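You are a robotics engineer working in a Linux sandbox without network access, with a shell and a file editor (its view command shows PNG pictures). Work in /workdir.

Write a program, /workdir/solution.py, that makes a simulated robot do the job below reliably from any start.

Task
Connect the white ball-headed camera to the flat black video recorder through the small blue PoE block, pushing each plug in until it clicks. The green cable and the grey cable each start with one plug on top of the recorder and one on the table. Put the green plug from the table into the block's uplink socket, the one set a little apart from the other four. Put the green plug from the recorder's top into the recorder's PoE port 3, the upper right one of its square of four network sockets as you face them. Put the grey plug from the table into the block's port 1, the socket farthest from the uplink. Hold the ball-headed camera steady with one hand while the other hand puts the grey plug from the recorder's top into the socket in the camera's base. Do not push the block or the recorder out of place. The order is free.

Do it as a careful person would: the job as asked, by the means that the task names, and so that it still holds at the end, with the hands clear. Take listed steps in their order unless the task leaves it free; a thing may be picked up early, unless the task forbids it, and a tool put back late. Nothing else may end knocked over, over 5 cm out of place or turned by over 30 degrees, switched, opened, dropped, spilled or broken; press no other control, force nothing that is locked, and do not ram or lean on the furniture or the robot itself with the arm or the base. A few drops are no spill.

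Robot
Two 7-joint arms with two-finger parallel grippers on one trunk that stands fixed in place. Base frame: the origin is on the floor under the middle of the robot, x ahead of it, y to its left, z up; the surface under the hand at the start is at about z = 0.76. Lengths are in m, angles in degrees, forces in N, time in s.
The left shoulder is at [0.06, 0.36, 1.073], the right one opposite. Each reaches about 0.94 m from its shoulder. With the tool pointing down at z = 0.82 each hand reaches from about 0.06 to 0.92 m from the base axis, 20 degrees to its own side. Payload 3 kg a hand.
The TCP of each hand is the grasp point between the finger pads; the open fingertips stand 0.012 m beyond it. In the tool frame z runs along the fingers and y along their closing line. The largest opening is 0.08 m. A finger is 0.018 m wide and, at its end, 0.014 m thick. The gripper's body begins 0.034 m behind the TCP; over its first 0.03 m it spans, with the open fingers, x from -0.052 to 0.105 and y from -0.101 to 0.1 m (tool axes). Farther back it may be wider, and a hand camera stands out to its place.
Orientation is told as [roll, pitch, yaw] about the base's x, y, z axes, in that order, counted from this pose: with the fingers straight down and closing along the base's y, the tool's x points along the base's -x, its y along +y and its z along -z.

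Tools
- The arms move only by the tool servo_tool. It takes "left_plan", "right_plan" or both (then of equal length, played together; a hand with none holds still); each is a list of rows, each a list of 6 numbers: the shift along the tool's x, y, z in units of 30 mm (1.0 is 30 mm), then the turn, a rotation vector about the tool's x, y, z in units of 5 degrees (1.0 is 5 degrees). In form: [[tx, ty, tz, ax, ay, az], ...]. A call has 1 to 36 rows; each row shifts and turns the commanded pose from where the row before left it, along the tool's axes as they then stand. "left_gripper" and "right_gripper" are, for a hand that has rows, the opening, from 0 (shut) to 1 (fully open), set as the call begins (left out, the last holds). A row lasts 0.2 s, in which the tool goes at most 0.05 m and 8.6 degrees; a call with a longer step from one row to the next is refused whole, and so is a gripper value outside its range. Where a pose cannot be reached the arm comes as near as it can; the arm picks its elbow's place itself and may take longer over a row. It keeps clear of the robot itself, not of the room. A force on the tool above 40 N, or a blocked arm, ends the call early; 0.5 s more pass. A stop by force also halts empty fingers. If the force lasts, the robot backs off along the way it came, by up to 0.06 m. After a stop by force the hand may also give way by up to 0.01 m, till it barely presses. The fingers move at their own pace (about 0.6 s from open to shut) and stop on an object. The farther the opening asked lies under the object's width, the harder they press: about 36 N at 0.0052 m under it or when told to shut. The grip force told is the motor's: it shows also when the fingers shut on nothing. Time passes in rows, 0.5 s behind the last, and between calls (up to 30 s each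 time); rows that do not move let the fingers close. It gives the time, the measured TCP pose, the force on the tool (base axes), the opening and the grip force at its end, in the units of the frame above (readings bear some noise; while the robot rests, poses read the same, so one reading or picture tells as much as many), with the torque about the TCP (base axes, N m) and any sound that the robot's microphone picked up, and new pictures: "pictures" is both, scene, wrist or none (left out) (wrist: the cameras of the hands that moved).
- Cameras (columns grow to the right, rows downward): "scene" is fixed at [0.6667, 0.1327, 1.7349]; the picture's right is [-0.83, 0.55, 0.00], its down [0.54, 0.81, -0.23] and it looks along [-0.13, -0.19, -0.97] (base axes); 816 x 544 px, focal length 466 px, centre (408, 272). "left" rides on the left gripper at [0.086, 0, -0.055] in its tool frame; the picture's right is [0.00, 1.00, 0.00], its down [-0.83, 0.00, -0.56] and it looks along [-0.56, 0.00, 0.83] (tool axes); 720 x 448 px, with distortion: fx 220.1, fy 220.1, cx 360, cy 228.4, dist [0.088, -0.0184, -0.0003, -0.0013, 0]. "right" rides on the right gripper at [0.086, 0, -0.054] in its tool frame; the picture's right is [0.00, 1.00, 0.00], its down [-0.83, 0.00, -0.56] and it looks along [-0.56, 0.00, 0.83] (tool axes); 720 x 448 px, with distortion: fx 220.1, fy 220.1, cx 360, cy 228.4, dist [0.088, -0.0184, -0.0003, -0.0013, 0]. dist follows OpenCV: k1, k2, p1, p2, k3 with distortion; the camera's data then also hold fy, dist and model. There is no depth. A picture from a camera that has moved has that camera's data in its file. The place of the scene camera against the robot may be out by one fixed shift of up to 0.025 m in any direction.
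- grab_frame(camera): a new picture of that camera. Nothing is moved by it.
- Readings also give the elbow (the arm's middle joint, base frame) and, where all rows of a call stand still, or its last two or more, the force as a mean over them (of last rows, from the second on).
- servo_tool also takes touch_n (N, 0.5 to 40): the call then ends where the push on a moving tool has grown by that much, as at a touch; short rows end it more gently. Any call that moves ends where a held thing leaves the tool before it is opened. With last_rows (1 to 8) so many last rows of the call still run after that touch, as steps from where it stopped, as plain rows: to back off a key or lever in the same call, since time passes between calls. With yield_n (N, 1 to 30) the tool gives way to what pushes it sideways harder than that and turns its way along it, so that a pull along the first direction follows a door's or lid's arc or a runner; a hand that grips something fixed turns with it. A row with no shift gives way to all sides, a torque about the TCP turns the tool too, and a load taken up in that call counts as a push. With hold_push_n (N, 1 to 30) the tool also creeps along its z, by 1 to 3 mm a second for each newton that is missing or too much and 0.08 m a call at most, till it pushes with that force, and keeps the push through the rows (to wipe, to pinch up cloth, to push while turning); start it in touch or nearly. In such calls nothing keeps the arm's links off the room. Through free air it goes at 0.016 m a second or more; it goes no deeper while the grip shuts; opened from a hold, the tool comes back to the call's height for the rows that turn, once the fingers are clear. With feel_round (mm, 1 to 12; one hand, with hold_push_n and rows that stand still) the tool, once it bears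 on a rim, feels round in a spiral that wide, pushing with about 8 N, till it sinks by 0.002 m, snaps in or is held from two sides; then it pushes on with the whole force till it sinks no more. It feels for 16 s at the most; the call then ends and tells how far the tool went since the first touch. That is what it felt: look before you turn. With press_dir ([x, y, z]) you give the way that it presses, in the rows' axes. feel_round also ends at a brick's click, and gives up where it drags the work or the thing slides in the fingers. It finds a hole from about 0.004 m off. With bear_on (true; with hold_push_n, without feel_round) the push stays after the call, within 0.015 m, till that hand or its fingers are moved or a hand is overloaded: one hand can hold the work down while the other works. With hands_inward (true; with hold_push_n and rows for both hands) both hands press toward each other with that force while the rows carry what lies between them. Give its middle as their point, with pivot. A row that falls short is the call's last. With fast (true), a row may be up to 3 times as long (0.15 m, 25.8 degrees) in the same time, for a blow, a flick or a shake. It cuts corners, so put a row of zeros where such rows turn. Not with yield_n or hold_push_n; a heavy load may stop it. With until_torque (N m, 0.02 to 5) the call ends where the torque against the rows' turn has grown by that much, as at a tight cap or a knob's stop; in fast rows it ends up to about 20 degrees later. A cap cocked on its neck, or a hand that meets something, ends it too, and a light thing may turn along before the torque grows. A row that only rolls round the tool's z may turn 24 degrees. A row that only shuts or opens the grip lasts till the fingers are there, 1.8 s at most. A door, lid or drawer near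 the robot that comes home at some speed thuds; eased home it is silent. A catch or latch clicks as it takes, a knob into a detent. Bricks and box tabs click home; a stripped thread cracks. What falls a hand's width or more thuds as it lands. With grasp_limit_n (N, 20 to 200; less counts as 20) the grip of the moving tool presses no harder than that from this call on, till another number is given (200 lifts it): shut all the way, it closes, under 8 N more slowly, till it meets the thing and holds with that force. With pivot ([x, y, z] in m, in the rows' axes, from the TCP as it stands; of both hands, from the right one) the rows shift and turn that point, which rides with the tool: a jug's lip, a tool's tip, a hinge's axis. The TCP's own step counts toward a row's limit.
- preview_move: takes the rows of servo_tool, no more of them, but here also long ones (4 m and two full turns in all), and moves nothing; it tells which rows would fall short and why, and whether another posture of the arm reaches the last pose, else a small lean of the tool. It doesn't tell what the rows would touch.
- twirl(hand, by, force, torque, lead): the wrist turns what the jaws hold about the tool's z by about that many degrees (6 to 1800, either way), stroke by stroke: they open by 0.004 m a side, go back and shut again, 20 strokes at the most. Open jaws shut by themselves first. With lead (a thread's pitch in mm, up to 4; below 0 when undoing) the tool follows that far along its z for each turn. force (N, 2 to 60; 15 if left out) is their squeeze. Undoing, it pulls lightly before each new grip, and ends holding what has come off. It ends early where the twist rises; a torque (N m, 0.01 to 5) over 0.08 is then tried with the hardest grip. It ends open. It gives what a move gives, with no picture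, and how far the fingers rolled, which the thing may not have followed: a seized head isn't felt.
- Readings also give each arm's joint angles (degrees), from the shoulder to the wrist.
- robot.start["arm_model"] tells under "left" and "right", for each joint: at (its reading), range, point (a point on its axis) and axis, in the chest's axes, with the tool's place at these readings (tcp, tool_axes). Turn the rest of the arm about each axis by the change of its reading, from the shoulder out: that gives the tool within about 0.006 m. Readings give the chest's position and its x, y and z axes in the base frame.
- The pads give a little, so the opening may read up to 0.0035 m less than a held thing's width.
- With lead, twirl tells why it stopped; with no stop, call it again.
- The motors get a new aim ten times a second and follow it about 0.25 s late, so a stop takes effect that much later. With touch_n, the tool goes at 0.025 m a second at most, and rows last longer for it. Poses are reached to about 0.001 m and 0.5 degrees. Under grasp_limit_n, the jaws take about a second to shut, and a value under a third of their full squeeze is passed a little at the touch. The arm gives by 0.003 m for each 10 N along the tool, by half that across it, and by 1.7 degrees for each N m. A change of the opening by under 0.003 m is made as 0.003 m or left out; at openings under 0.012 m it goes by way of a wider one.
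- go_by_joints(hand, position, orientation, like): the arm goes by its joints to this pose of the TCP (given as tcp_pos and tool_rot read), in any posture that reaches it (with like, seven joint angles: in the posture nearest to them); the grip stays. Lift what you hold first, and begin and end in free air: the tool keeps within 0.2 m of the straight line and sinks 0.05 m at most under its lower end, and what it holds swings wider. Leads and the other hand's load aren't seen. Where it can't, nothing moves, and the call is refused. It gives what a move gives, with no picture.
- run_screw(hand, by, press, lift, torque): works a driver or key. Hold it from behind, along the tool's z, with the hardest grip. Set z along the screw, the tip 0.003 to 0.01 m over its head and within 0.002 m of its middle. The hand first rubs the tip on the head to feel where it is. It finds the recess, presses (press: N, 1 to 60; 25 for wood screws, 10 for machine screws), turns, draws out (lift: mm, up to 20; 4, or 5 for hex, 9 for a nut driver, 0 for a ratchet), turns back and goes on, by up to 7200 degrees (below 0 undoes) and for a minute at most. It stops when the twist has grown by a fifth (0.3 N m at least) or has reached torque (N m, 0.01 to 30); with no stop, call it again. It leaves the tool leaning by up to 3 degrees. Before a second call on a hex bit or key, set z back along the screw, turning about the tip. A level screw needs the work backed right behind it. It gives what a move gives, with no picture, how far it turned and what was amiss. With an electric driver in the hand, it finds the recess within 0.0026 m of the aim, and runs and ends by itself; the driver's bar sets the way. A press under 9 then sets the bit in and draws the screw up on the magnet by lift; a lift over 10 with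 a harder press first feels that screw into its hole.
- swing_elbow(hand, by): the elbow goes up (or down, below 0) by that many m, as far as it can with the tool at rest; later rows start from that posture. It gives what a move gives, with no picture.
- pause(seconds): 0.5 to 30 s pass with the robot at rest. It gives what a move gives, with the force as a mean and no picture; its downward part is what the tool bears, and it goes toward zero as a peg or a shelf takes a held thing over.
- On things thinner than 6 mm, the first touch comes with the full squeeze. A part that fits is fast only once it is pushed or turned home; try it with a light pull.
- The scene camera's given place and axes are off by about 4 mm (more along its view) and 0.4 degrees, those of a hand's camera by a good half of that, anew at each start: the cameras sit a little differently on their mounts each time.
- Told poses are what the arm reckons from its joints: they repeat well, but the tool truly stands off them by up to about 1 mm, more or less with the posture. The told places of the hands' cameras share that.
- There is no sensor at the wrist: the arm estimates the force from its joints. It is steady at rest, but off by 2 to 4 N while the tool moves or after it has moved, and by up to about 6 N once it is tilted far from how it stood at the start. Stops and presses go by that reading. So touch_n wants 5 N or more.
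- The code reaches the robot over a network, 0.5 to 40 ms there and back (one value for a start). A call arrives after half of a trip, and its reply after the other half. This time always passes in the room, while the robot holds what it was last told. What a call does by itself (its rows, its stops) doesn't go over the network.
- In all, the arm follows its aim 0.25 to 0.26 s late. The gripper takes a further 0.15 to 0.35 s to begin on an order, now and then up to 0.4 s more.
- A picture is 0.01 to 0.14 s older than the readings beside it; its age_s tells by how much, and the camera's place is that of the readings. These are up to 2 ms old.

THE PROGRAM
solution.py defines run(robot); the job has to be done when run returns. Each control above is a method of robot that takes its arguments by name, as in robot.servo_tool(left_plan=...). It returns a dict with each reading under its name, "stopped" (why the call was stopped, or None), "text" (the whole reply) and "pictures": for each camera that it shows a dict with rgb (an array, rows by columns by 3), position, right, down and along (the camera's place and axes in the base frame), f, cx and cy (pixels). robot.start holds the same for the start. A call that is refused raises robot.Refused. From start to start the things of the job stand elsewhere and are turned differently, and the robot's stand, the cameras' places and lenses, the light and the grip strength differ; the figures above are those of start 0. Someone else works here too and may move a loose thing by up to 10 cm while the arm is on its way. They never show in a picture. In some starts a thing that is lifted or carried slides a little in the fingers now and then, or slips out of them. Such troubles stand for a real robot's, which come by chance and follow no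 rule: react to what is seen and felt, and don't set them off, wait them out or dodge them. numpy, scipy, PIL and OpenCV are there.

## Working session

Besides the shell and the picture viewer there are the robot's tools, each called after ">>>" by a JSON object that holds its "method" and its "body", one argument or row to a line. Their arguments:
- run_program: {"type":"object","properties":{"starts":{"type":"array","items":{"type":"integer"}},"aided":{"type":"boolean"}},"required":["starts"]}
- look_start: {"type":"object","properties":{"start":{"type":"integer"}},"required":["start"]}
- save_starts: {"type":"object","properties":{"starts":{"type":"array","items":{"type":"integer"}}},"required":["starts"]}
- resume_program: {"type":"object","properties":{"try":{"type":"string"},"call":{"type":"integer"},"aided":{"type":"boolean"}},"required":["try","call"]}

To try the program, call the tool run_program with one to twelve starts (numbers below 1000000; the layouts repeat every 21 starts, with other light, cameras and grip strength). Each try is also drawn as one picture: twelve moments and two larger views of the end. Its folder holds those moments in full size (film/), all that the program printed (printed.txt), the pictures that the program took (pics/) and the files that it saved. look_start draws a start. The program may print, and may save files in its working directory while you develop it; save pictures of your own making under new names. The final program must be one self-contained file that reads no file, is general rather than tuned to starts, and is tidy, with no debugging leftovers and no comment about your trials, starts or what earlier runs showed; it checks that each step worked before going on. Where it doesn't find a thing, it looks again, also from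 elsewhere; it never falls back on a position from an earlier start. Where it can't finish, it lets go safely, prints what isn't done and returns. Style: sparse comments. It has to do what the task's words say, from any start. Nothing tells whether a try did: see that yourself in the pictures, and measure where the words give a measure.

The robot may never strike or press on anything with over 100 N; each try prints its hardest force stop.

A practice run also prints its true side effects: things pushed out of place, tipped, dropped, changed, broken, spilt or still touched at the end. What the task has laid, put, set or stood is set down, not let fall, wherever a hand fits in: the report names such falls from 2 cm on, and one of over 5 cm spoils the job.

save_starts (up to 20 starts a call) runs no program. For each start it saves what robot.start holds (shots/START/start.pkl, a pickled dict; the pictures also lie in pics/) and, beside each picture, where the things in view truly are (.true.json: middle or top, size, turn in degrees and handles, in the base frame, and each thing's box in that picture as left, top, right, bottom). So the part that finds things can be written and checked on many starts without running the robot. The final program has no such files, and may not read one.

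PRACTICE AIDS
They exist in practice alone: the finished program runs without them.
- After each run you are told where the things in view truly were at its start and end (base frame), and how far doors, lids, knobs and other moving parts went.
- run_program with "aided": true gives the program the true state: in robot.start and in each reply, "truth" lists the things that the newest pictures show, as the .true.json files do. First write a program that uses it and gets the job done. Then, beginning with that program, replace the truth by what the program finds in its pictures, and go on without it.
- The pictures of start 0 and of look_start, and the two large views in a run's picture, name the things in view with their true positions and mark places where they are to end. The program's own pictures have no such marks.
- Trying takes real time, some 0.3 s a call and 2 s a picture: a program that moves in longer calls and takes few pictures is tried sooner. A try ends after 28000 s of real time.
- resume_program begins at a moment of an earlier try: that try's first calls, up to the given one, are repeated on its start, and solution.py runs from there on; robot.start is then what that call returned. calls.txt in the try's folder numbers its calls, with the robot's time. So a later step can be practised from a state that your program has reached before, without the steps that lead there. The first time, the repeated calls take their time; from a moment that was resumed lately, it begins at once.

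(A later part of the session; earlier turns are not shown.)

```bash
cd /workdir; cat dev/p4_models.py dev/p5_find.py
```

```text
# ---------------------------------------------------------------- the things

TABLE = 0.76
RECORDER_HEIGHT = 0.047
PLUG_HEIGHT = 0.005


def outline(x0, x1, y0, y1, z, pieces):
    return (edge((x0, y0 + 3, z), (x0, y1 - 3, z), EX + EZ, pieces) + edge((x1, y0 + 3, z), (x1, y1 - 3, z), -EX, pieces)
            + edge((x0 + 3, y0, z), (x1 - 3, y0, z), EY, pieces) + edge((x0 + 3, y1, z), (x1 - 3, y1, z), -EY, pieces))


def ring(centre, radius, axis, lift=0.0, pieces=28):
    axis = axis / np.linalg.norm(axis)
    u = np.cross(axis, EY + 0.01 * EX)
    u /= np.linalg.norm(u)
    turn = np.linspace(0, 2 * np.pi, pieces + 1)[:, None]
    out = np.cos(turn) * u + np.sin(turn) * np.cross(axis, u)
    points = np.array(centre) + radius * out
    return [(points[i], points[i + 1], lift * axis - (out[i] + out[i + 1]) / 2) for i in range(pieces)]


def hole(half, top, bottom):
    return (mirrored(edge((0, half, bottom + 0.8), (0, half, 1.5), EY))
            + edge((0, -2.5, top), (0, 2.5, top), EZ) + edge((0, -5, bottom), (0, 5, bottom), -EZ, 2))


def rim(half, top, bottom):
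    return (mirrored(edge((0, half, -5), (0, half, 5), -EY, 2))
            + edge((0, -6.5, top), (0, 6.5, top), -EZ, 2) + edge((0, -6.5, bottom), (0, 6.5, bottom), EZ, 2))


def set_at(edges, where, up=1):
    flip = np.array([1, 1, up])
    return [(a * flip + where, b * flip + where, bright * flip) for a, b, bright in edges]


class TurretShape(Solid):
    BASE, BASE_TOP, BALL, BALL_HEIGHT, MOUTH, HOUSING = 48.5, 22.8, 36.5, 51.5, -62.8, 14.1
    margin, depth = 1.2, 110.0

    def __init__(self):
        x, y, z = self.MOUTH, self.HOUSING, self.BASE_TOP
        super().__init__(ring((0, 0, z), self.BASE, EZ, -1) + ring((0, 0, 0), self.BASE, EZ, 1) + mirrored(
            edge((x, y, z), (-47, y, z), -EY - EZ, 2) + edge((x, y, 0), (-47, y, 0), EZ - EY, 2)
            + edge((x, y, 1), (x, y, z - 1), EX - EY, 3)
            + edge((x, 0, z), (x, y - 1, z), EX - EZ, 2) + edge((x, 0, 0), (x, y - 1, 0), EX + EZ, 2)))
        self.size = 24

    def holds(self, x, y, z):
        base = (np.hypot(x, y) < self.BASE) | (x > self.MOUTH) & (x < 0) & (abs(y) < self.HOUSING)
        ball = x ** 2 + y ** 2 + (z - self.BALL_HEIGHT) ** 2 < self.BALL ** 2
        lens = (x + 18) ** 2 + y ** 2 + (z - self.BALL_HEIGHT - 6) ** 2 < 27 ** 2
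        return base & (z > 0) & (z < self.BASE_TOP) | ball | lens


class TurretBody(TurretShape):
    """The outline of base and ball, and the rim of the dark lens barrel."""
    CENTRE, AXIS = TurretShape.BALL_HEIGHT * EZ, np.array([-0.955, 0, 0.297])

    def creases(self, eye):
        way = eye - self.CENTRE
        near = self.BALL ** 2 / (way @ way)
        ball = ring(self.CENTRE + near * way, self.BALL * np.sqrt(1 - near), way, 0, 20)
        return np.concatenate([self.edges / MM, ball])

    def seen(self, T, view):
        way = place(inv(T), view.camera[:3, 3]) / MM - self.CENTRE
        way /= np.linalg.norm(way)
        lip, root = (np.array(ring(self.CENTRE + d * self.AXIS, 21.3, self.AXIS, 0, 16)) * [[1], [1], [-1]] for d in (36, 29.6))
        lip = lip[(lip[:, 2] @ way < 0) & (self.AXIS @ way > 0.2)]
        root = root[(root[:, 2] @ way > 0) & ((root[:, 0] - self.CENTRE) @ way > 0.25 * self.BALL)]
        return np.concatenate([super().seen(T, view), lip * MM, root * MM])


class TurretFront(TurretShape):
    """The base's outline together with the socket."""

    def __init__(self):
        super().__init__()
        x, y, z = self.MOUTH, self.HOUSING, self.BASE_TOP
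        self.marks = np.array(set_at(HOLE, TURRET_SOCKET) * 2 + edge((x, 1 - y, z), (x, y - 1, z), EZ, 4)) * MM

    def seen(self, T, view):
        return np.concatenate([super().seen(T, view), self.marks])


class PlugFront(Solid):
    """The nose, the latch, the boot's front edge and its label's rim, as they show between the fingers."""

    def __init__(self):
        def top(x, y):
            return x, y, self.latch(x)
        super().__init__(mirrored(
            edge((10, 5.8, 2.7), (22, 5.8, 2.7), -EY - EZ) + edge((22.5, 3.7, 2.7), (22.5, 5.4, 2.7), -EX - EZ)
            + edge(top(22.5, 0), top(22.5, 2.7), -EX - EZ) * 2 + edge(top(13, 3.05), top(22, 3.05), -EY - EZ)
            + edge((22.5, 3.05, 3), top(22.5, 3.05), -EX - EY)
            + edge(top(4.5, 0), top(4.5, 1.4), EX - EZ) * 2 + edge(top(12.5, 2), top(12.5, 3), EX - EZ)
            + edge((12.5, 3.05, 4), top(12.5, 3.05), EX - EY) + edge((4.5, 1.6, 6), top(4.5, 1.6), EX - EY)))
        self.label = np.array(edge((-6.5, -3.4, 4.95), (-6.5, 3.4, 4.95), EX + EZ, 2)
                              + edge((-8.5, -3.4, 4.7), (-8.5, 3.4, 4.7), -EX - EZ, 2)) * MM
        self.boot = np.array(edge((1, -5.5, 4.65), (1, 5.5, 4.65), EX + EZ, 2)) * MM
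        self.size = 10

    def seen(self, T, view):
        x, _, z = place(inv(T), view.camera[:3, 3])
        mirrors = z < -0.29 * x
        return np.concatenate([super().seen(T, view), self.label] + ([] if mirrors else [self.boot]))

    @staticmethod
    def latch(x):
        return 4.3 + 0.16 * (22.5 - x)

    def holds(self, x, y, z):
        y = abs(y)
        latch = (z < self.latch(x)) & ((x > 12.5) & (y < 3.05) | (x > 4.5) & (y < 1.6))
        return (x > -11) & (x < 22.5) & (z > -5) & ((x < 2) & (y < 6.7) & (z < 5) | (y < 5.8) & (z < 2.7) | latch)


HOLE = hole(6.2, 5.55, -4.8)
MOUTH = Model(mirrored(edge((0, 6.2, -1), (0, 6.2, 2), EY) + edge((0, 0, 5.55), (0, 2.5, 5.55), EZ)
                       + edge((0, 3.9, 2.8), (0, 5.7, 2.8), EZ) + edge((0, 3.3, 3.2), (0, 3.3, 5.1), EY)))
NOSE = 22.5
PLUG = Model(mirrored(
    edge((6, 5.8, 2.7), (21, 5.8, 2.7), -EY, 3) + edge((-9, 6.75, 3.5), (1, 6.75, 3.5), -EY, 2)
    + edge((-12, 5.5, 1), (-22, 3.9, 0), -EY, 2) + edge((-24, 2.75, 0), (-30, 2.75, 0), -EY)
    + edge((NOSE, 3.7, 2.7), (NOSE, 5.4, 2.7), -EX - EZ) + edge((NOSE, 0, 4.3), (NOSE, 2.6, 4.3), -EX - EZ)))
PLUG_FRONT = PlugFront()
PLUG_BOXES = (((-30, -6.5, -5), (4, 6.5, 5.5)), ((0, -6.3, -4), (NOSE, 6.3, 3.3)),
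              ((4, -3.6, 0), (NOSE, 3.6, 5)), ((4, -2.2, 0), (6, 2.2, 7.8)))

UPLINK, BLOCK_PORT_1 = (-40, -43, 14.4), (-40, 47, 14.4)
BLOCK_TOP = outline(-40, 39, -63, 63, 30, 8)
BLOCK_FACE = Model(edge((-40, -60, 30), (-40, 60, 30), EZ, 8) + [
    e for y in (-43, -13, 7, 27, 47) for e in set_at(rim(8.15, 6.85, -6.85) + HOLE, (-40, y, 14.4))])

RECORDER_PORT_3 = (-143, 129, 31.2)
RECORDER_TOP = outline(-142.5, 142.5, -187.5, 187.5, 47, 20)
RECORDER_FACE = Model(set_at(
    [e for y in (0, 17) for z, up in ((0, 1), (-13.8, -1)) for e in set_at(HOLE, (0, y, z), up)]
    + edge((0, 25.2, -19), (0, 25.2, 5), -EY, 3) + edge((0, -8.2, -19), (0, -8.2, 5), EY, 3)
    + edge((0, -7, -20.4), (0, 24, -20.4), EZ, 3) + edge((0, -7, 6.6), (0, 24, 6.6), -EZ, 3)
    + edge((0, -70, 15), (0, 55, 15), EZ, 8) + edge((0, -70, -27.7), (0, 55, -27.7), EZ, 8)
    + edge((0, 55, -23), (0, 55, 10), -EY, 3), RECORDER_PORT_3))

TURRET_SOCKET = (TurretShape.MOUTH, 0, 10.5)


# ---------------------------------------------------------------- finding

def scan(edges, views, z, yaws, step, count):
    """The places on the table where the pictures, laid out on the plane at z, best match a flat outline."""
    xs, ys = np.arange(0.3, 1.12, step), np.arange(-0.62, 0.62, step)
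    grid = np.stack(np.meshgrid(xs, ys, [z], indexing="ij"), -1)[:, :, 0]
    field, weight = 0, 0
    for view in views:
        uv = view.project(grid)
        flat = cv2.GaussianBlur(np.sqrt(sample(view.grey, uv) + 10), (0, 0), 0.8)
        g = np.dstack([cv2.Sobel(flat, -1, 0, 1), cv2.Sobel(flat, -1, 1, 0)]) / 8
        g /= cv2.dilate(np.linalg.norm(g, axis=2), np.ones((5, 5)))[..., None] + 0.1
        free = cv2.erode(sample(view.free, uv), np.ones((5, 5)))
        free *= np.linalg.norm(grid - view.camera[:3, 3], axis=2).astype(np.float32) ** -2
        field, weight = field + g * free[..., None], weight + free
    field = field / (weight[..., None] + 1)
    edges = np.array(edges)[:, :, :2]
    points = np.concatenate([edges[:, 0] * (1 - t) + edges[:, 1] * t for t in (0.17, 0.5, 0.83)]) * MM / step
    normals = np.tile(edges[:, 2] / np.linalg.norm(edges[:, 2], axis=1, keepdims=True), (3, 1))
    half = int(np.linalg.norm(points, axis=1).max()) + 2
    scores = []
    for yaw in yaws:
        R = pose(yaw=yaw)[:2, :2]
        kernel = np.zeros((2 * half + 1, 2 * half + 1, 2), np.float32)
        np.add.at(kernel, tuple(np.round(points @ R.T).astype(int).T + half), normals @ R.T / len(points))
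        scores.append(sum(cv2.filter2D(field[..., k], -1, kernel[..., k], borderType=cv2.BORDER_CONSTANT) for k in (0, 1)))
    best, turn = np.max(scores, 0), np.argmax(scores, 0)
    peaks = np.argwhere(best >= cv2.dilate(best, np.ones((half, half))))
    peaks = peaks[np.argsort(-best[tuple(peaks.T)])[:count]]
    return [pose((xs[i], ys[j], z), yaws[turn[i, j]]) for i, j in peaks]


def tint(points, views):
    """The typical colour at these points, with the gripper's white body as (1, 1, 1)."""
    seen = []
    for view in views:
        uv = view.project(points)
        white = np.median(view.rgb[-8:, 300:420], (0, 1)) + 1
        seen.append((sample(view.rgb, uv) / white)[sample(view.free, uv) > 0.99])
    seen = np.concatenate(seen)
    return np.median(seen, 0) + 0.01 if len(seen) > 3 else np.zeros(3)


def patch(x, y, z):
    return np.array(list(itertools.product(np.linspace(-x, x, 5), np.linspace(-y, y, 5), [z]))) * MM


class Device:
    """A thing with sockets. Its pose has the origin on the table under its middle."""
    turns = (0,)
    press = 0.0
    pose = None

    def socket(self, where):
        return self.pose @ pose(np.array(where) * MM)

    def overlap(self, points, margin=15):
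        """How far the points must rise to pass over the thing."""
        x, y, z = np.abs(place(inv(self.pose), points)).T / MM
        return max((((x < a + margin) & (y < b + margin)) * (h + margin - z)).max() for a, b, h in self.bulk) * MM

    def find(self, views):
        """Looks over the whole table."""
        span = (3 * self.step / MM, 0.6 * self.step / MM)
        guesses = [raised(T, -self.height) for T in scan(self.top, views, TABLE + self.height, self.yaws, self.step, 8)]
        guesses = [T for T in guesses if self.looks_right(tint(place(T, self.patch), views))]
        guesses = [search(self.body, T @ pose(yaw=turn), views, 1.0, x=span, y=span) for T in guesses for turn in self.turns]
        guesses = [(guess, 0.0) for guess, _ in sorted(guesses, key=lambda g: -g[1])[:3]]
        best, found = self.least, None
        for guess, trust in guesses + [(self.pose, 0.05)] * (self.pose is not None):
            guess = pose((*guess[:2, 3], TABLE), heading(guess))
            guess, _ = search(self.body, guess, views, 0.8, x=(3, 1), y=(3, 1), yaw=(5, 1))
            T, _ = fit(self.body, guess, views, (4, 4, 1, 0, 0, 3))
            score = agreement(self.body, T[None], views, 1.0)[0] + trust
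            if score > best:
                best, found = score, T
        log("find", self.name, show(found), round(best, 2))  #DEV
        if found is not None:
            self.pose = found
        return found is not None

    def track(self, views, where, reach, turn):
        """Measures the pose anew from close pictures, if the socket is within reach (mm) of where it was."""
        step = max(reach / 8, 0.5)
        guess = pose((*self.pose[:2, 3], TABLE), heading(self.pose))
        guess, _ = search(self.face, guess, views, 0.5 + step / 2, where,
                          x=(reach, 2 * step), y=(reach, step), z=(2, step), yaw=(turn, 2))
        T, share = fit(self.face, guess, views, (2, 2, 1, 0.15, 0.15, 1.5), where)
        log("track", self.name, show(T @ pose(np.array(where) * MM)), round(share, 2), len(views))  #DEV
        if share > 0.5:
            self.pose = T
        return share > 0.5

    def centre(self, view, where):
        """Corrects the socket's place across the line of sight from the picture that also shows the plug."""
        T, share = fit(MOUTH, self.socket(where), [view], (0, 0.6, 0.6, 0, 0, 0), reaches=(1.75, 1.25))
        log("centre", show(inv(self.socket(where)) @ T)[1:3], round(share, 2))  #DEV
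        if share > 0.5:
            self.pose = T @ pose(-np.array(where) * MM)

    def pushed(self, arm, where):
        """Follows the thing as a plug shoves it; a heavy or held one stays put."""


class Block(Device):
    name, height, step, least, yaws = "PoE block", 0.03, 0.003, 0.5, np.arange(-90, 90, 4)
    top, body, face, patch = BLOCK_TOP, Model(BLOCK_TOP), BLOCK_FACE, patch(30, 50, 30)
    bulk = [(40, 63, 30)]
    press = 0.7

    @staticmethod
    def looks_right(c):
        return c[2] > 1.22 * c[0]

    def pushed(self, arm, where):
        view = arm.look()
        arm.hide_plug(view)
        guess, _ = search(self.face, self.pose, [view], 0.5, where, x=(8, 1), y=(2, 0.5), yaw=(4, 1))
        self.pose, _ = fit(self.face, guess, [view], (2, 1, 0.15, 0, 0, 1.5), where)


class Recorder(Device):
    name, height, step, least, yaws = "recorder", RECORDER_HEIGHT, 0.005, 0.36, np.arange(-90, 90, 2)
    top, body, face, patch = RECORDER_TOP, Model(RECORDER_TOP), RECORDER_FACE, patch(120, 160, 47)
    bulk = [(143, 188, 47)]

    @staticmethod
    def looks_right(c):
        return 0.7 * c.max() < c.min() and c.max() < 0.75 and c[2] < 1.1 * c[1]

    def under(self, T):
        x, y, _ = place(inv(self.pose), T[:3, 3])
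        return abs(x) < 0.1425 and abs(y) < 0.1875


class Turret(Device):
    name, height, step, least, yaws, turns = "camera", 0.015, 0.003, 0.6, [0], range(0, 360, 12)
    top, body, face, patch = ring((0, 0, 0), TurretShape.BASE, EZ), TurretBody(), TurretFront(), patch(20, 20, 40)
    bulk = [(38, 34, 90), (62, 48, 23)]

    @staticmethod
    def looks_right(c):
        return c.min() > 0.5


def plug_colour(T, views):
    boot = np.array([(x, y, 4) for x in (-9, -6, -3) for y in (-4, 4)] + [(-14, 0, 3), (-18, 0, 3)]) * MM
    c = tint(place(T, boot), views)
    if c[1] > 1.15 * max(c[0], c[2]):
        return "green"
    return "grey" if c.min() > max(0.72 * c.max(), 0.3) else None


def plug_likeness(T, views):
    """The correlation of the nearest picture with a bright plug that ends in a white nose."""
    x, y = np.meshgrid(np.arange(-30, 36.1, 1.5), np.arange(-12, 12.1))
    half = np.interp(x, (-23, -12, -10, 2, 3), (2.8, 5.3, 6.7, 6.7, 6))
    shape = np.clip(np.minimum(half - abs(y), NOSE + 0.5 - x) / 3 + 0.5, 0, 1)
    view = min(views, key=lambda view: apart(view.camera, T))
    uv = view.project(place(T, np.dstack([x, y, np.full_like(x, 2)]) * MM))
    free = sample(view.free, uv) > 0.99
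    nose = tint(place(shifted(T, 0.014), patch(5, 3, 3)), [view])
    if free.mean() < 0.7 or nose[1] > 1.2 * nose[0]:
        return 0.0
    return np.corrcoef(shape[free], np.sqrt(sample(view.rgb, uv)[free][:, 1] + 10))[0, 1]


def fit_plug(guess, views, reach, turn):
    """The plug's pose, likeness and colour; no colour if no plug lies there."""
    guess, _ = search(PLUG, guess, views, 0.8, x=(reach, 1), y=(reach, 1), yaw=(turn, 2.5))
    T, _ = fit(PLUG, guess, views, (2, 2, 0.5, 0, 0, 4))
    likeness = plug_likeness(T, views)
    return T, likeness, plug_colour(T, views) if likeness > 0.7 else None


def find_plugs(views, recorder):
    """Pose, score and colour of the plugs on the table and on the recorder."""
    found = []
    for z in (TABLE + PLUG_HEIGHT, TABLE + RECORDER_HEIGHT + PLUG_HEIGHT):
        on_top = z > TABLE + RECORDER_HEIGHT
        for guess in scan(PLUG.edges / MM, views, z + 0.003, np.arange(0, 360, 10), 0.0016, 24):
            if recorder.under(guess) == on_top:
                found.append(fit_plug(raised(guess, -0.003), views, 3, 7.5))
    found = [plug for plug in found if plug[2]]
    for T, score, colour in found: log("plug", colour, show(T), round(score, 2))  #DEV
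    return found
```

```bash
cd /workdir; cat dev/dv.py dev/devlog.py dev/build.py dev/rs.py dev/t_held.py; ls runs/017_start33 runs/017_start33/pics | head -100 | tr '\n' ' '
```

```text
import pickle, json, glob, sys, time
import re
for _f in sorted(glob.glob('/workdir/dev/p[0-9]_*.py')): exec(compile(open(_f).read(), _f, 'exec'))
def toolpose(l, h):
    T = np.eye(4); T[:3, 3] = l[h + '_tcp_pos']; T[:3, :3] = Rotation.from_euler('xyz', l[h + '_tool_rot'], degrees=True).as_matrix() @ DOWN
    return T
def load(f):
    r, l = pickle.load(open('/workdir/runs/' + f + '.pkl', 'rb'))
    h = list(r['pictures'])[0]
    return r['pictures'][h], h, l, {t['name']: t for t in r.get('truth', [])}
def start(s):
    d = pickle.load(open(f'/workdir/shots/{s}/start.pkl', 'rb'))
    T = {}
    for c in ['scene', 'left', 'right']:
        for t in json.load(open(f'/workdir/shots/{s}/pics/000_{c}.true.json'))['things']: T[t['name']] = t
    return d, T
def tpose(t): return pose(t['centre'], t['yaw'] + 90)
def draw(view, items, centre, w, h, s, g=0.8):
    x, y = int(centre[0] - w / 2), int(centre[1] - h / 2)
    M = np.array([[s, 0, -s * x], [0, s, -s * y]], float)
    im = cv2.warpAffine((255 * (view.rgb[:, :, ::-1] / 255.) ** g).astype(np.uint8), M, (int(w * s), int(h * s)), flags=cv2.INTER_CUBIC)
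    for model, T, col in items:
        m, hf, n = in_picture(model.seen(T, view), T, view)
        for a, b in zip(m - hf, m + hf):
            cv2.line(im, tuple(np.round((a - [x, y]) * s * 16).astype(int)), tuple(np.round((b - [x, y]) * s * 16).astype(int)), col, 1, cv2.LINE_AA, 4)
    return np.ascontiguousarray(im[::-1, ::-1])
def sheet(ims, nc, name='a'):
    ims = list(ims)
    while len(ims) % nc: ims.append(0 * ims[0])
    cv2.imwrite(f'/workdir/view/{name}.png', np.vstack([np.hstack(ims[i:i + nc]) for i in range(0, len(ims), nc)]))
def rect(v, T, w, h, res=1e-4, g=0.7, grid=0.005):
    U, V = np.meshgrid((np.arange(round(w / res)) * res - w / 2), (h / 2 - np.arange(round(h / res)) * res))
    uv = v.project(place(T, np.dstack([U, V, 0 * U])))
    im = np.clip(sample(v.rgb, uv, cv2.INTER_CUBIC)[:, :, ::-1], 0, 255)
    im = (255 * (im / 255.) ** g).astype(np.uint8)
    if grid:
        for k in range(-40, 41):
            for j in range(-40, 41):
                cv2.circle(im, (int(round((k * grid + w / 2) / res)), int(round((h / 2 - j * grid) / res))), 1 if k and j else 2, (0, 0, 255) if k and j else (0, 255, 255), -1)
    return im
np.set_printoptions(suppress=True, precision=2, linewidth=200)
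_eyes = {}
def eye(s, h):
    if (s, h) not in _eyes:
        d, _ = start(s); _eyes[s, h] = Eye(d['pictures'][h], toolpose(d, h), d[h + '_width'])
    return _eyes[s, h]
def cv(f):
    """calibrated view, last reading, truth"""
    p, h, l, t = load(f)
    s = int(re.search(r'start(\d+)', f).group(1))
    d, _ = start(s); told = inv(toolpose(d, h)) @ View.told_camera(d['pictures'][h])
    return eye(s, h).view(p, View.told_camera(p) @ inv(told), l[h + '_width']), l, t
FACE=np.eye(4); FACE[:3,:3]=np.array([[0,0,-1],[-1,0,0],[0,1,0]],float)
def bundle(make, par, free, sets, slack, its=4, reach=1.5, quiet=False):
    """sets: list of [T, views]; tunes the named parameters."""
    from scipy.optimize import least_squares
    Ts = [s[0] for s in sets]
    for it in range(its):
        m = make(par); obs = []; Q = []
        for i, (T, views) in enumerate(sets):
            F, sc = fit(m, Ts[i], views, slack); Ts[i] = F
            D = inv(T) @ F; Q.append(np.r_[D[:3, 3] / MM, angles(D), sc])
            for v in views:
                e = m.seen(F, v); idx = [int(np.argmin(np.abs(m.edges - k).sum((1, 2)))) for k in e]
                tg, n, wt, fr = find_edges(e, F, v, reach)
                obs.append((i, idx, tg, n, wt, v))
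        q0 = np.array(Q)[:, [0, 1, 2, 5, 4, 3]]; sl = np.maximum(np.array(slack, float), 1e-3)
        def f(x, full=False):
            p = dict(par); p.update(zip(free, x[:len(free)])); mm = make(p); out = []
            q = x[len(free):].reshape(-1, 6); P = [sets[i][0] @ nudges(q[i])[0] for i in range(len(sets))]
            R = np.full((len(obs), len(mm.edges)), np.nan); W = R.copy()
            for j, (i, idx, tg, n, wt, v) in enumerate(obs):
                r = ((in_picture(mm.edges[idx], P[i], v)[0] - tg) * n).sum(1); out.append(r * np.sqrt(wt) / .25)
                R[j, idx] = np.where(wt > .1, r, np.nan); W[j, idx] = wt
            if full: return R, W
            return np.concatenate(out + [(q / sl).ravel(), (x[:len(free)] - [par[k] for k in free]) / 3])
        r = least_squares(f, np.r_[[par[k] for k in free], q0.ravel()], loss='cauchy', f_scale=1.5, max_nfev=8)
        par = dict(par); par.update({k: round(float(x), 2) for k, x in zip(free, r.x)})
        print({k: par[k] for k in free})
    R, W = f(r.x, True)
    import warnings; warnings.simplefilter('ignore')
    if not quiet: print(np.array(Q)); print('med', np.nanmedian(R, 0), '\nmad', np.nanmedian(np.abs(R), 0), '\nw', np.nanmean(W, 0))
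    return par, Ts
OFFLINE = True
exec(open('/workdir/dev/devlog.py').read())
def rv(run, n):
    """view n of a dev run: view, held, truth"""
    d = sorted(glob.glob(f'/workdir/runs/{run}*'))[0]
    p, hand, w, held, told, seat, T = pickle.load(open(f'{d}/v{n:03d}.pkl', 'rb'))
    p['rgb'] = cv2.imread(f'{d}/v{n:03d}.png')[:, :, ::-1]
    e = Eye.__new__(Eye); e.seat = seat
    return e.view(p, View.told_camera(p) @ inv(told) if run < '012' else told, w), held, T
import json as _json
np.set_printoptions(suppress=True, precision=2, linewidth=250)
_LOG = []
def show(T):
    return None if T is None else np.r_[T[:3, 3] / MM, angles(T)]
def log(*a):
    line = " ".join(" ".join(str(v).split()) for v in a)
    if globals().get('QUIET'): return
    if globals().get('OFFLINE'): print(line); return
    with open("log.txt", "a") as f: f.write(line + "\n")
_N = [0]
def dump(arm, picture):
    import pickle
    _N[0] += 1
    p = picture["pictures"][arm.hand]
    T = {t["name"]: t for t in picture.get("truth", [])}
    cv2.imwrite(f"v{_N[0]:03d}.png", p["rgb"][:, :, ::-1])
    pickle.dump(({k: v for k, v in p.items() if k != "rgb"}, arm.hand, arm.width(), arm.held, arm.at(), arm.eye.seat, T), open(f"v{_N[0]:03d}.pkl", "wb"))
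    c = arm.at()[:3, 3]
    near = [(n.replace("network ", "").replace("turret ", ""), [round(1000 * x) for x in t["centre"]], round(t["yaw"] + 90), t["tilt"]) for n, t in T.items()
            if "yaw" in t and n.endswith(("plug", "port")) and np.linalg.norm(np.array(t["centre"]) - c) < 0.085]
    log("PIC", _N[0], arm.hand, near or "")


import glob, sys
parts = [open(f).read() for f in sorted(glob.glob('/workdir/dev/p[0-9]_*.py'))]
if 'final' in sys.argv:
    text = ''.join(l for l in ''.join(parts).splitlines(True) if not l.rstrip().endswith('#DEV'))
else:
    extra = [open('/workdir/dev/' + a).read() for a in sys.argv[1:]]
    text = parts[0] + open('/workdir/dev/devlog.py').read() + ''.join(parts[1:]) + '\n\n'.join([''] + extra)
compile(text, 'solution.py', 'exec')
open('/workdir/solution.py', 'w').write(text)
print(len(text.splitlines()), 'lines')
import sys,glob,re
for d in sorted(sum([glob.glob(f'/workdir/runs/{a}*') for a in sys.argv[1:]],[])):
    s=int(d.split('start')[1]); out=[]; t=0; push=None
    try: L=open(d+'/log.txt').read().splitlines()
    except FileNotFoundError: continue
    for l in L+['end']:
        w=l.split()
        if w[0]=='go': t=w[2]
        if w[0]=='PUSH':
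            push=(w[1],w[w.index('shoved')+1],w[-1])
            if w[-1]!='0': out.append(f'ok@{w[1]}'+(f'/sh{push[1]}' if float(push[1])>0 else '')); push=None
        elif push and w[0] in('track','connect','TROUBLE','end','find'):
            out.append(f'miss@{push[0]}'); push=None
        if w[0]=='connect': out.append('| '+{'uplink':'U','1':'P1','3':'P3','camera':'T'}[w[-3]]+' '+w[-2][0]+w[-1])
        if w[0]=='TROUBLE': out.append(f'!!({t}s '+' '.join(w[1:])+')')
        if 'SHORT' in w: out.append(f'short({t})')
    print(d.split('/')[-1],f'L{s%21}',t,' '.join(out))
exec(open('/workdir/dev/dv.py').read())
QUIET=True
class A: GRIP_POINT=Arm.GRIP_POINT; hide_plug=lambda s,v:None
import multiprocessing as mp
def one(a):
    run,n=a
    v,held,T=rv(run,n)
    if held is None or v.hand[2,3]>0.9: return
    P=v.hand@held
    c=[(np.linalg.norm(np.array(t['centre'])-P[:3,3]),nm,t) for nm,t in T.items() if nm.endswith('network plug')]
    if not c: return
    dist,nm,t=min(c,key=lambda x:x[0])
    if dist>0.03: return
    s=A(); s.held=held
    ok=Arm.look_at_plug(s,v)
    Q=v.hand@s.held
    e=place(inv(Q),v.camera[:3,3])
    return run,n,int(ok),round(np.degrees(np.arctan2(e[2]/MM-5,-e[0]/MM))),t['tilt']-90,angles(P)[1],angles(Q)[1],(place(Q,NOSE*MM*EX)-place(P,NOSE*MM*EX))[2]/MM
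def pushes(d):
    L=open(d+'/log.txt').read().splitlines(); out=set()
    for a,b in zip(L,L[1:]):
        if a.startswith('PIC') and b.startswith('held'): out.add(int(a.split()[1]))
    return out
if __name__=='__main__':
    jobs=[(d.split('/')[-1],n) for r in sys.argv[1:] for d in sorted(glob.glob(f'/workdir/runs/{r}*')) for n in sorted(pushes(d))]
    with mp.Pool(2) as p: R=[r for r in p.map(one,jobs) if r]
    pickle.dump(R,open('/tmp/held.pkl','wb'))
    E=np.array([r[2:] for r in R],float)
    old,new=E[:,3]-E[:,2],E[:,4]-E[:,2]
    old2,new2=E[:,3]-E[:,2],E[:,4]-E[:,2]
    print(len(R),'ok',E[:,0].mean())
    for lo,hi in ((0,11),(11,14),(14,17),(17,40)):
        k=(E[:,1]>=lo)&(E[:,1]<hi)&(E[:,0]>0); print(lo,hi,k.sum(),'old',np.median(old[k]).round(2),old[k].std().round(2),'new',np.median(new[k]).round(2),new[k].std().round(2),'dz',np.median(E[k,5]).round(2))
    seen=set()
    for r,e in zip(R,new):
        k=(r[0],r[2],r[4],round(e))
        if (abs(e-1)>1.6 or not r[2]) and k not in seen: seen.add(k); print(r[:5],np.array(r[5:]))
runs/017_start33: calls.txt film film.png log.txt pics printed.txt solution.py v001.pkl v001.png v002.pkl v002.png v003.pkl v003.png v004.pkl v004.png v005.pkl v005.png v006.pkl v006.png v007.pkl v007.png v008.pkl v008.png v009.pkl v009.png v010.pkl v010.png v011.pkl v011.png v012.pkl v012.png v013.pkl v013.png v014.pkl v014.png v015.pkl v015.png v016.pkl v016.png v017.pkl v017.png v018.pkl v018.png v019.pkl v019.png v020.pkl v020.png v021.pkl v021.png v022.pkl v022.png v023.pkl v023.png v024.pkl v024.png v025.pkl v025.png v026.pkl v026.png v027.pkl v027.png v028.pkl v028.png v029.pkl v029.png v030.pkl v030.png v031.pkl v031.png v032.pkl v032.png v033.pkl v033.png v034.pkl v034.png v035.pkl v035.png v036.pkl v036.png v037.pkl v037.png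 v038.pkl v038.png v039.pkl v039.png v040.pkl v040.png v041.pkl v041.png v042.pkl v042.png v043.pkl v043.png v044.pkl v044.png v045.pkl v045.png v046.pkl v046.png 
```

```bash
cd /workdir; grep -n "connect\|TROUBLE" runs/017_start33/log.txt | cut -c1-160; awk 'NR>=8 && NR<=42' runs/017_start33/log.txt | cut -c1-260
```

```text
13:connect the green plug from the table in the block's uplink left 29
38:TROUBLE the plug has slid in the fingers
57:connect the grey plug from the table in the block's port 1 left 25
118:connect the green plug from the recorder in its port 3 right 14
165:connect the grey plug from the recorder in the camera right 20
187:TROUBLE the right hand was stopped on its way
207:connect the green plug from the table in the block's uplink left 28
226:TROUBLE the plug has slid in the fingers
244:connect the grey plug from the recorder in the camera right 20
266:TROUBLE the right hand was stopped on its way
288:connect the green plug from the table in the block's uplink left 28
307:TROUBLE the plug has slid in the fingers
326:connect the grey plug from the recorder in the camera right 20
348:TROUBLE the right hand was stopped on its way
370:connect the green plug from the table in the block's uplink left 29
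389:TROUBLE the plug has slid in the fingers
407:connect the grey plug from the recorder in the camera right 20
429:TROUBLE the right hand was stopped on its way
450:connect the green plug from the table in the block's uplink left 28
469:TROUBLE the plug has slid in the fingers
487:connect the grey plug from the recorder in the camera right 20
509:TROUBLE the right hand was stopped on its way
529:connect the green plug from the table in the block's uplink left 29
544:TROUBLE the left hand was stopped on its way
562:connect the grey plug from the recorder in the camera right 20
584:TROUBLE the right hand was stopped on its way
plug green [819.62 179.07 765.3 -0.47 -0. 0. ] 0.95
plug grey [788.76 288.05 765.38 -2.62 -0. 0. ] 0.93
plug grey [596.49 531.92 765.02 85.14 0. -0. ] 0.77
plug grey [ 822.06 -614.68 765.01 -3.51 0. -0. ] 0.72
plug green [ 841.97 -321.95 764.82 33.68 -0. -0. ] 0.87
connect the green plug from the table in the block's uplink left 29
go right 13.3 [ 450. -420. 1000. 0. -0. 0.] err [0.5 0. 0.4] 0.4 F [-0.4 -1.2 -0.5] 0.08 0.1    
go left 17.2 [829.62 178.99 825.3 -0.47 -0. 0. ] err [-0.22 -0.69 -0.2 ] 0.4 F [-1.5 0.6 -0.3] 0.0481 0.2    
PIC 3 left [('second green plug', [820, 180, 765], 0, 91)]
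pick [819.38 179.52 765.88 0.12 -0. 0. ] 0.88 green
go left 19.9 [810.19 179.5 791.24 0.12 29. 0. ] err [-0.39 -0.2 -0.04] 0.1 F [-2.7 -2. -1.9] 0.0319 0.0    
go left 21.6 [810.19 179.5 777.24 0.12 29. 0. ] err [-0.49 -0.3 -0.04] 0.2 F [-2.7 -1.9 -1.1] 0.0319 0.0    
go left 23.3 [810.23 179.53 777.26 0.17 28.98 -0.01] err [-0.53 -0.33 -0.06] 0.2 F [-2.4 -1.5 -0.9] 0.012 39.2    
PIC 4 left [('second green plug', [820, 179, 765], 0, 91)]
held [-0.02 -0.08 -0.53 -0.03 3.07 0. ] nose [-0.05 -0.09 0.68] 0.58 0.59
go left 25.9 [868.43 208.26 822.52 -0.55 29. 0. ] err [ 0.27 0.04 -0.32] 0.0 F [-1.8 0.2 -3.9] 0.0122 39.4    
go left 27.4 [876.24 183.21 822.52 -0.55 29. 0. ] err [-0.54 0.19 -0.22] 0.0 F [-3.2 0.2 -1.8] 0.0122 39.0    
PIC 5 left [('second green plug', [886, 184, 810], 0, 95), ('first blue plug', [925, 150, 765], 180, 90)]
held [ 0.13 0.49 -0.2 -0.01 9.25 0. ] nose [-0.16 0.48 3.41] 0.36 0.5
go left 29.6 [876.61 233.2 822.52 -0.55 29. 0. ] err [-0.21 -0. 0.08] 0.0 F [-2.1 -1.2 -1.4] 0.0122 39.3    
PIC 6 left [('second green plug', [887, 233, 811], 0, 95)]
held [ 0.13 -0.08 -0.22 -0.02 9.29 0. ] nose [-0.16 -0.09 3.42] 0.46 0.53
track PoE block [934.38 208.26 773.4 0.08 0.01 0.01] 0.85 2
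grip 29.0 4.0 -3.5
go left 32.1 [890.2 208.19 784.51 -0.05 29.01 0.02] err [-0.3 -0.29 0.19] 0.1 F [-1.1 0.1 -2. ] 0.0122 38.6    
PIC 7 left [('second green plug', [900, 208, 773], 0, 95), ('poe block uplink port', [943, 209, 774], 0, 90), ('first blue plug', [925, 150, 765], 180, 90)]
held [ 0.09 -0.08 -0.69 -0.02 5.39 0. ] nose [-0.01 -0.09 1.43] 0.72 0.88
track PoE block [933.37 208.16 773.84 -0.34 -0. -0.05] 0.96 3
centre [0. 0.] 0.0
grip 23.6 4.5 -1.7
TROUBLE the plug has slid in the fingers
go left 34.8 [810.19 179.5 802.24 0.12 29. 0. ] err [ 0.21 -0.1 0.26] 0.2 F [-0.4 -0.2 -2.6] 0.012 39.3    
go left 37.3 [810.19 179.5 779.24 0.12 29. 0. ] err [-0.59 -0.1 -0.04] 0.1 F [-1.8 -0.8 -0.6] 0.012 39.4    
go left 39.0 [810.17 179.46 779.18 0.13 28.96 0.02] err [ 0.43 -0.16 0.22] 0.1 F [-2. -0.5 -0.7] 0.0239 0.0    
go left 40.5 [810.17 179.46 829.18 0.13 28.96 0.02] err [-0.07 0.34 0.42] 0.2 F [-1.7 -0.7 -1.4] 0.0239 0.0    
```

```bash
cd /workdir; awk 'NR>=165 && NR<=192' runs/017_start33/log.txt | cut -c1-260; echo; awk 'NR>=244 && NR<=266' runs/017_start33/log.txt | cut -c1-200 | grep -v "^go"; echo;  awk 'NR>=529 && NR<=546' runs/017_start33/log.txt | cut -c1-260
```

```text
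connect the grey plug from the recorder in the camera right 20
go left 169.9 [ 450. 420. 1000. 0. -0. 0.] err [ 0. 0. -0.2] 0.2 F [-1.3 0.1 -0.4] 0.08 0.0    
go right 173.2 [ 818.41 -181.07 872.02 -0.64 -0. -0. ] err [ 0.19 0.27 -0.42] 0.3 F [-2.3 -1.5 0.5] 0.0481 0.0    
PIC 29 right [('first grey plug', [770, -180, 812], 0, 89)]
pick [ 769.93 -179.38 811.01 -0.31 -0. -0. ] 0.94 grey
go right 175.4 [ 761.86 -179.34 835.86 -0.31 20. -0. ] err [-0.06 -0.06 0.14] 0.1 F [-1.9 -0.8 -0.1] 0.0319 0.0    
go right 177.2 [ 761.86 -179.34 821.86 -0.31 20. -0. ] err [-0.36 0.64 0.04] 0.2 F [-0.7 -0.4 1.2] 0.0319 0.0    
go right 178.9 [ 761.85 -179.33 821.83 -0.35 20.03 -0.01] err [-0.35 0.63 0.07] 0.2 F [-0.7 -0.6 -0.4] 0.0124 38.5    
PIC 30 right [('third poe port', [725, -244, 791], 35, 90), ('first grey plug', [770, -179, 812], 1, 89)]
held [-0. 0.22 1.01 0.07 -0.47 -0. ] nose [-0. 0.25 0.82] 0.75 1.0
go right 184.5 [595.43 19.73 818.15 -0.47 20.57 -0. ] err [-0.03 -0.33 0.35] 0.3 F [-1.5 -0.5 -1. ] 0.0122 38.6    
go left 193.3 [ 754.96 240.32 930. -180.51 16. 15. ] err [0.34 0.08 0.5 ] 0.3 F [1.1 1.7 2.4] 0.08 0.0    
go left 196.0 [ 742.42 37.26 878.28 -180.51 16. 15. ] err [ 0.08 -0.06 0.02] 0.3 F [0.7 1. 0.8] 0.08 0.1    
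PIC 31 left 
hold [720.68 19.55 761.01 -0.51 -0. -0. ] 1.0 16
go left 197.0 [ 737.14 31.57 855.05 -180.51 16. 15. ] err [ 0.36 0.03 -0.05] 0.3 F [ 1.3 -0.6 1.4] 0.08 0.2    
go left 199.7 [ 726.4 21.31 817.91 -180.51 16. 15. ] err [-0. -0.31 0.29] 0.3 F [-0.3 1.8 2.6] 0.08 0.1    
go left 201.4 [ 726.42 21.28 817.96 -180.52 16.03 14.96] err [-0.12 -0.38 0.34] 0.2 F [-0.2 1.3 2.9] 0.0706 38.7    
go right 203.0 [604.65 -4.64 818.13 -0.47 20.57 -0. ] err [-0.35 -0.06 -0.03] 0.4 F [-1.3 -1.1 -1.3] 0.0122 39.3    
PIC 32 right [('first grey plug', [615, -5, 808], -1, 104), ('camera port', [666, 20, 771], 0, 90)]
held [ 0.01 -0.38 0.4 0.03 13.97 -0.01] nose [-0.66 -0.37 5.83] 0.74 1.0
go right 204.4 [607.62 45.72 819.51 -0.5 6.59 0.01] err [ -1.22 -22.52 -1.51] 6.3 F [-1.5 -2.2 -0.1] 0.0122 39.5   SHORT 
TROUBLE the right hand was stopped on its way
go left 205.9 [ 726.42 21.28 817.96 -180.52 16.03 14.96] err [-0.02 -0.18 0.14] 0.2 F [-0.4 1.7 2.1] 0.08 0.1    
go left 207.4 [ 742.56 36.63 873.67 -180.52 16.03 14.96] err [0.34 0.67 0.03] 0.2 F [0.5 1.6 1.6] 0.08 0.0    
go left 209.7 [ 772.56 256.36 930. -180.52 16.03 14.96] err [0.14 0.34 0.2 ] 0.2 F [1.3 1.3 1.5] 0.08 0.0    
go left 218.6 [ 450. 420. 1000. 0. -0. 0.] err [0.3 0.1 0.1] 0.1 F [-0.3 1.2 0.2] 0.08 0.0    
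go right 223.9 [ 761.86 -179.34 846.86 -0.31 20. -0. ] err [ 0.04 -0.16 2.04] 0.4 F [-0.3 -0.4 -0.9] 0.0122 39.0    

connect the grey plug from the recorder in the camera right 20
PIC 41 right [('first grey plug', [769, -180, 813], -34, 97)]
pick [ 768.82 -179.79 813.25 -34.64 0. 0. ] 0.92 grey
PIC 42 right [('first grey plug', [769, -180, 813], -34, 97)]
held [-0.01 -0.13 0.35 -0.05 6.94 0.01] nose [-0.18 -0.15 3.07] 0.73 1.0
PIC 43 left 
hold [720.88 19.76 761.2 -0.76 -0. -0. ] 1.0 16
PIC 44 right [('first grey plug', [614, -4, 808], -1, 92), ('camera port', [666, 21, 771], 0, 90)]
held [-0. 0.07 0.1 0. 1.48 -0. ] nose [-0.01 0.07 0.68] 0.66 0.93
TROUBLE the right hand was stopped on its way

connect the green plug from the table in the block's uplink left 29
go right 756.6 [ 450. -420. 1000. 0. -0. 0.] err [-0.2 0.4 0.3] 0.2 F [-0.8 -1. -2.4] 0.0796 0.1    
go left 760.5 [821.71 183.02 826.95 0.24 29. 0. ] err [-0.31 -0.12 -0.15] 0.2 F [-1.6 -1.1 -1. ] 0.0481 0.1    
PIC 83 left [('second green plug', [831, 184, 766], -2, 96)]
pick [835.04 183.34 765.84 -1.73 0. 0. ] 0.89 green
go left 762.1 [825.85 183.62 791.2 -1.73 29. 0. ] err [-0.05 0.08 -0.8 ] 0.2 F [-1.4 -0.7 -1.1] 0.0319 0.1    
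go left 763.9 [825.85 183.62 777.2 -1.73 29. 0. ] err [-0.15 0.08 -0.2 ] 0.3 F [-1.1 -1. -0.9] 0.0319 0.1    
go left 765.6 [825.88 183.65 777.22 -1.69 28.95 -0.06] err [-0.18 0.15 -0.12] 0.4 F [-1.2 -0.3 -0.5] 0.0126 38.9    
PIC 84 left [('second green plug', [831, 184, 766], -2, 95)]
held [ 0.05 -0.05 -0.29 0.03 5.72 -0. ] nose [-0.06 -0.04 1.96] 0.69 0.87
go left 768.0 [870.48 208.51 823.24 -0.96 23.38 0.06] err [-0.48 -0.21 -0.04] 0.3 F [-1.9 0.4 -1.7] 0.0122 39.1    
go left 769.5 [878.22 183.43 823.24 -0.96 23.38 0.06] err [ 0.08 0.07 -0.04] 0.4 F [-0.5 0.1 -1.1] 0.0122 39.0    
PIC 85 left [('second green plug', [881, 184, 810], 0, 108), ('first blue plug', [925, 150, 765], 180, 90)]
held [ 0.86 -0.26 -2.02 -0.1 19.97 0.03] nose [-0.49 -0.3 5.67] 0.58 0.8
go left 771.3 [883.35 233.64 827.49 -0.84 3.41 -0.07] err [ -1.75 -10.94 -0.59] 4.6 F [-2.1 0.5 -1.8] 0.0122 39.1   SHORT 
TROUBLE the left hand was stopped on its way
go left 773.7 [825.85 183.62 802.2 -1.73 29. 0. ] err [-0.35 -0.82 0.1 ] 0.2 F [-0.9 -1.6 -0.5] 0.0122 38.9    
go left 776.2 [825.85 183.62 779.2 -1.73 29. 0. ] err [ 0.85 -0.82 3.1 ] 0.2 F [1.7 0. 3.4] 0.0122 38.9    
```

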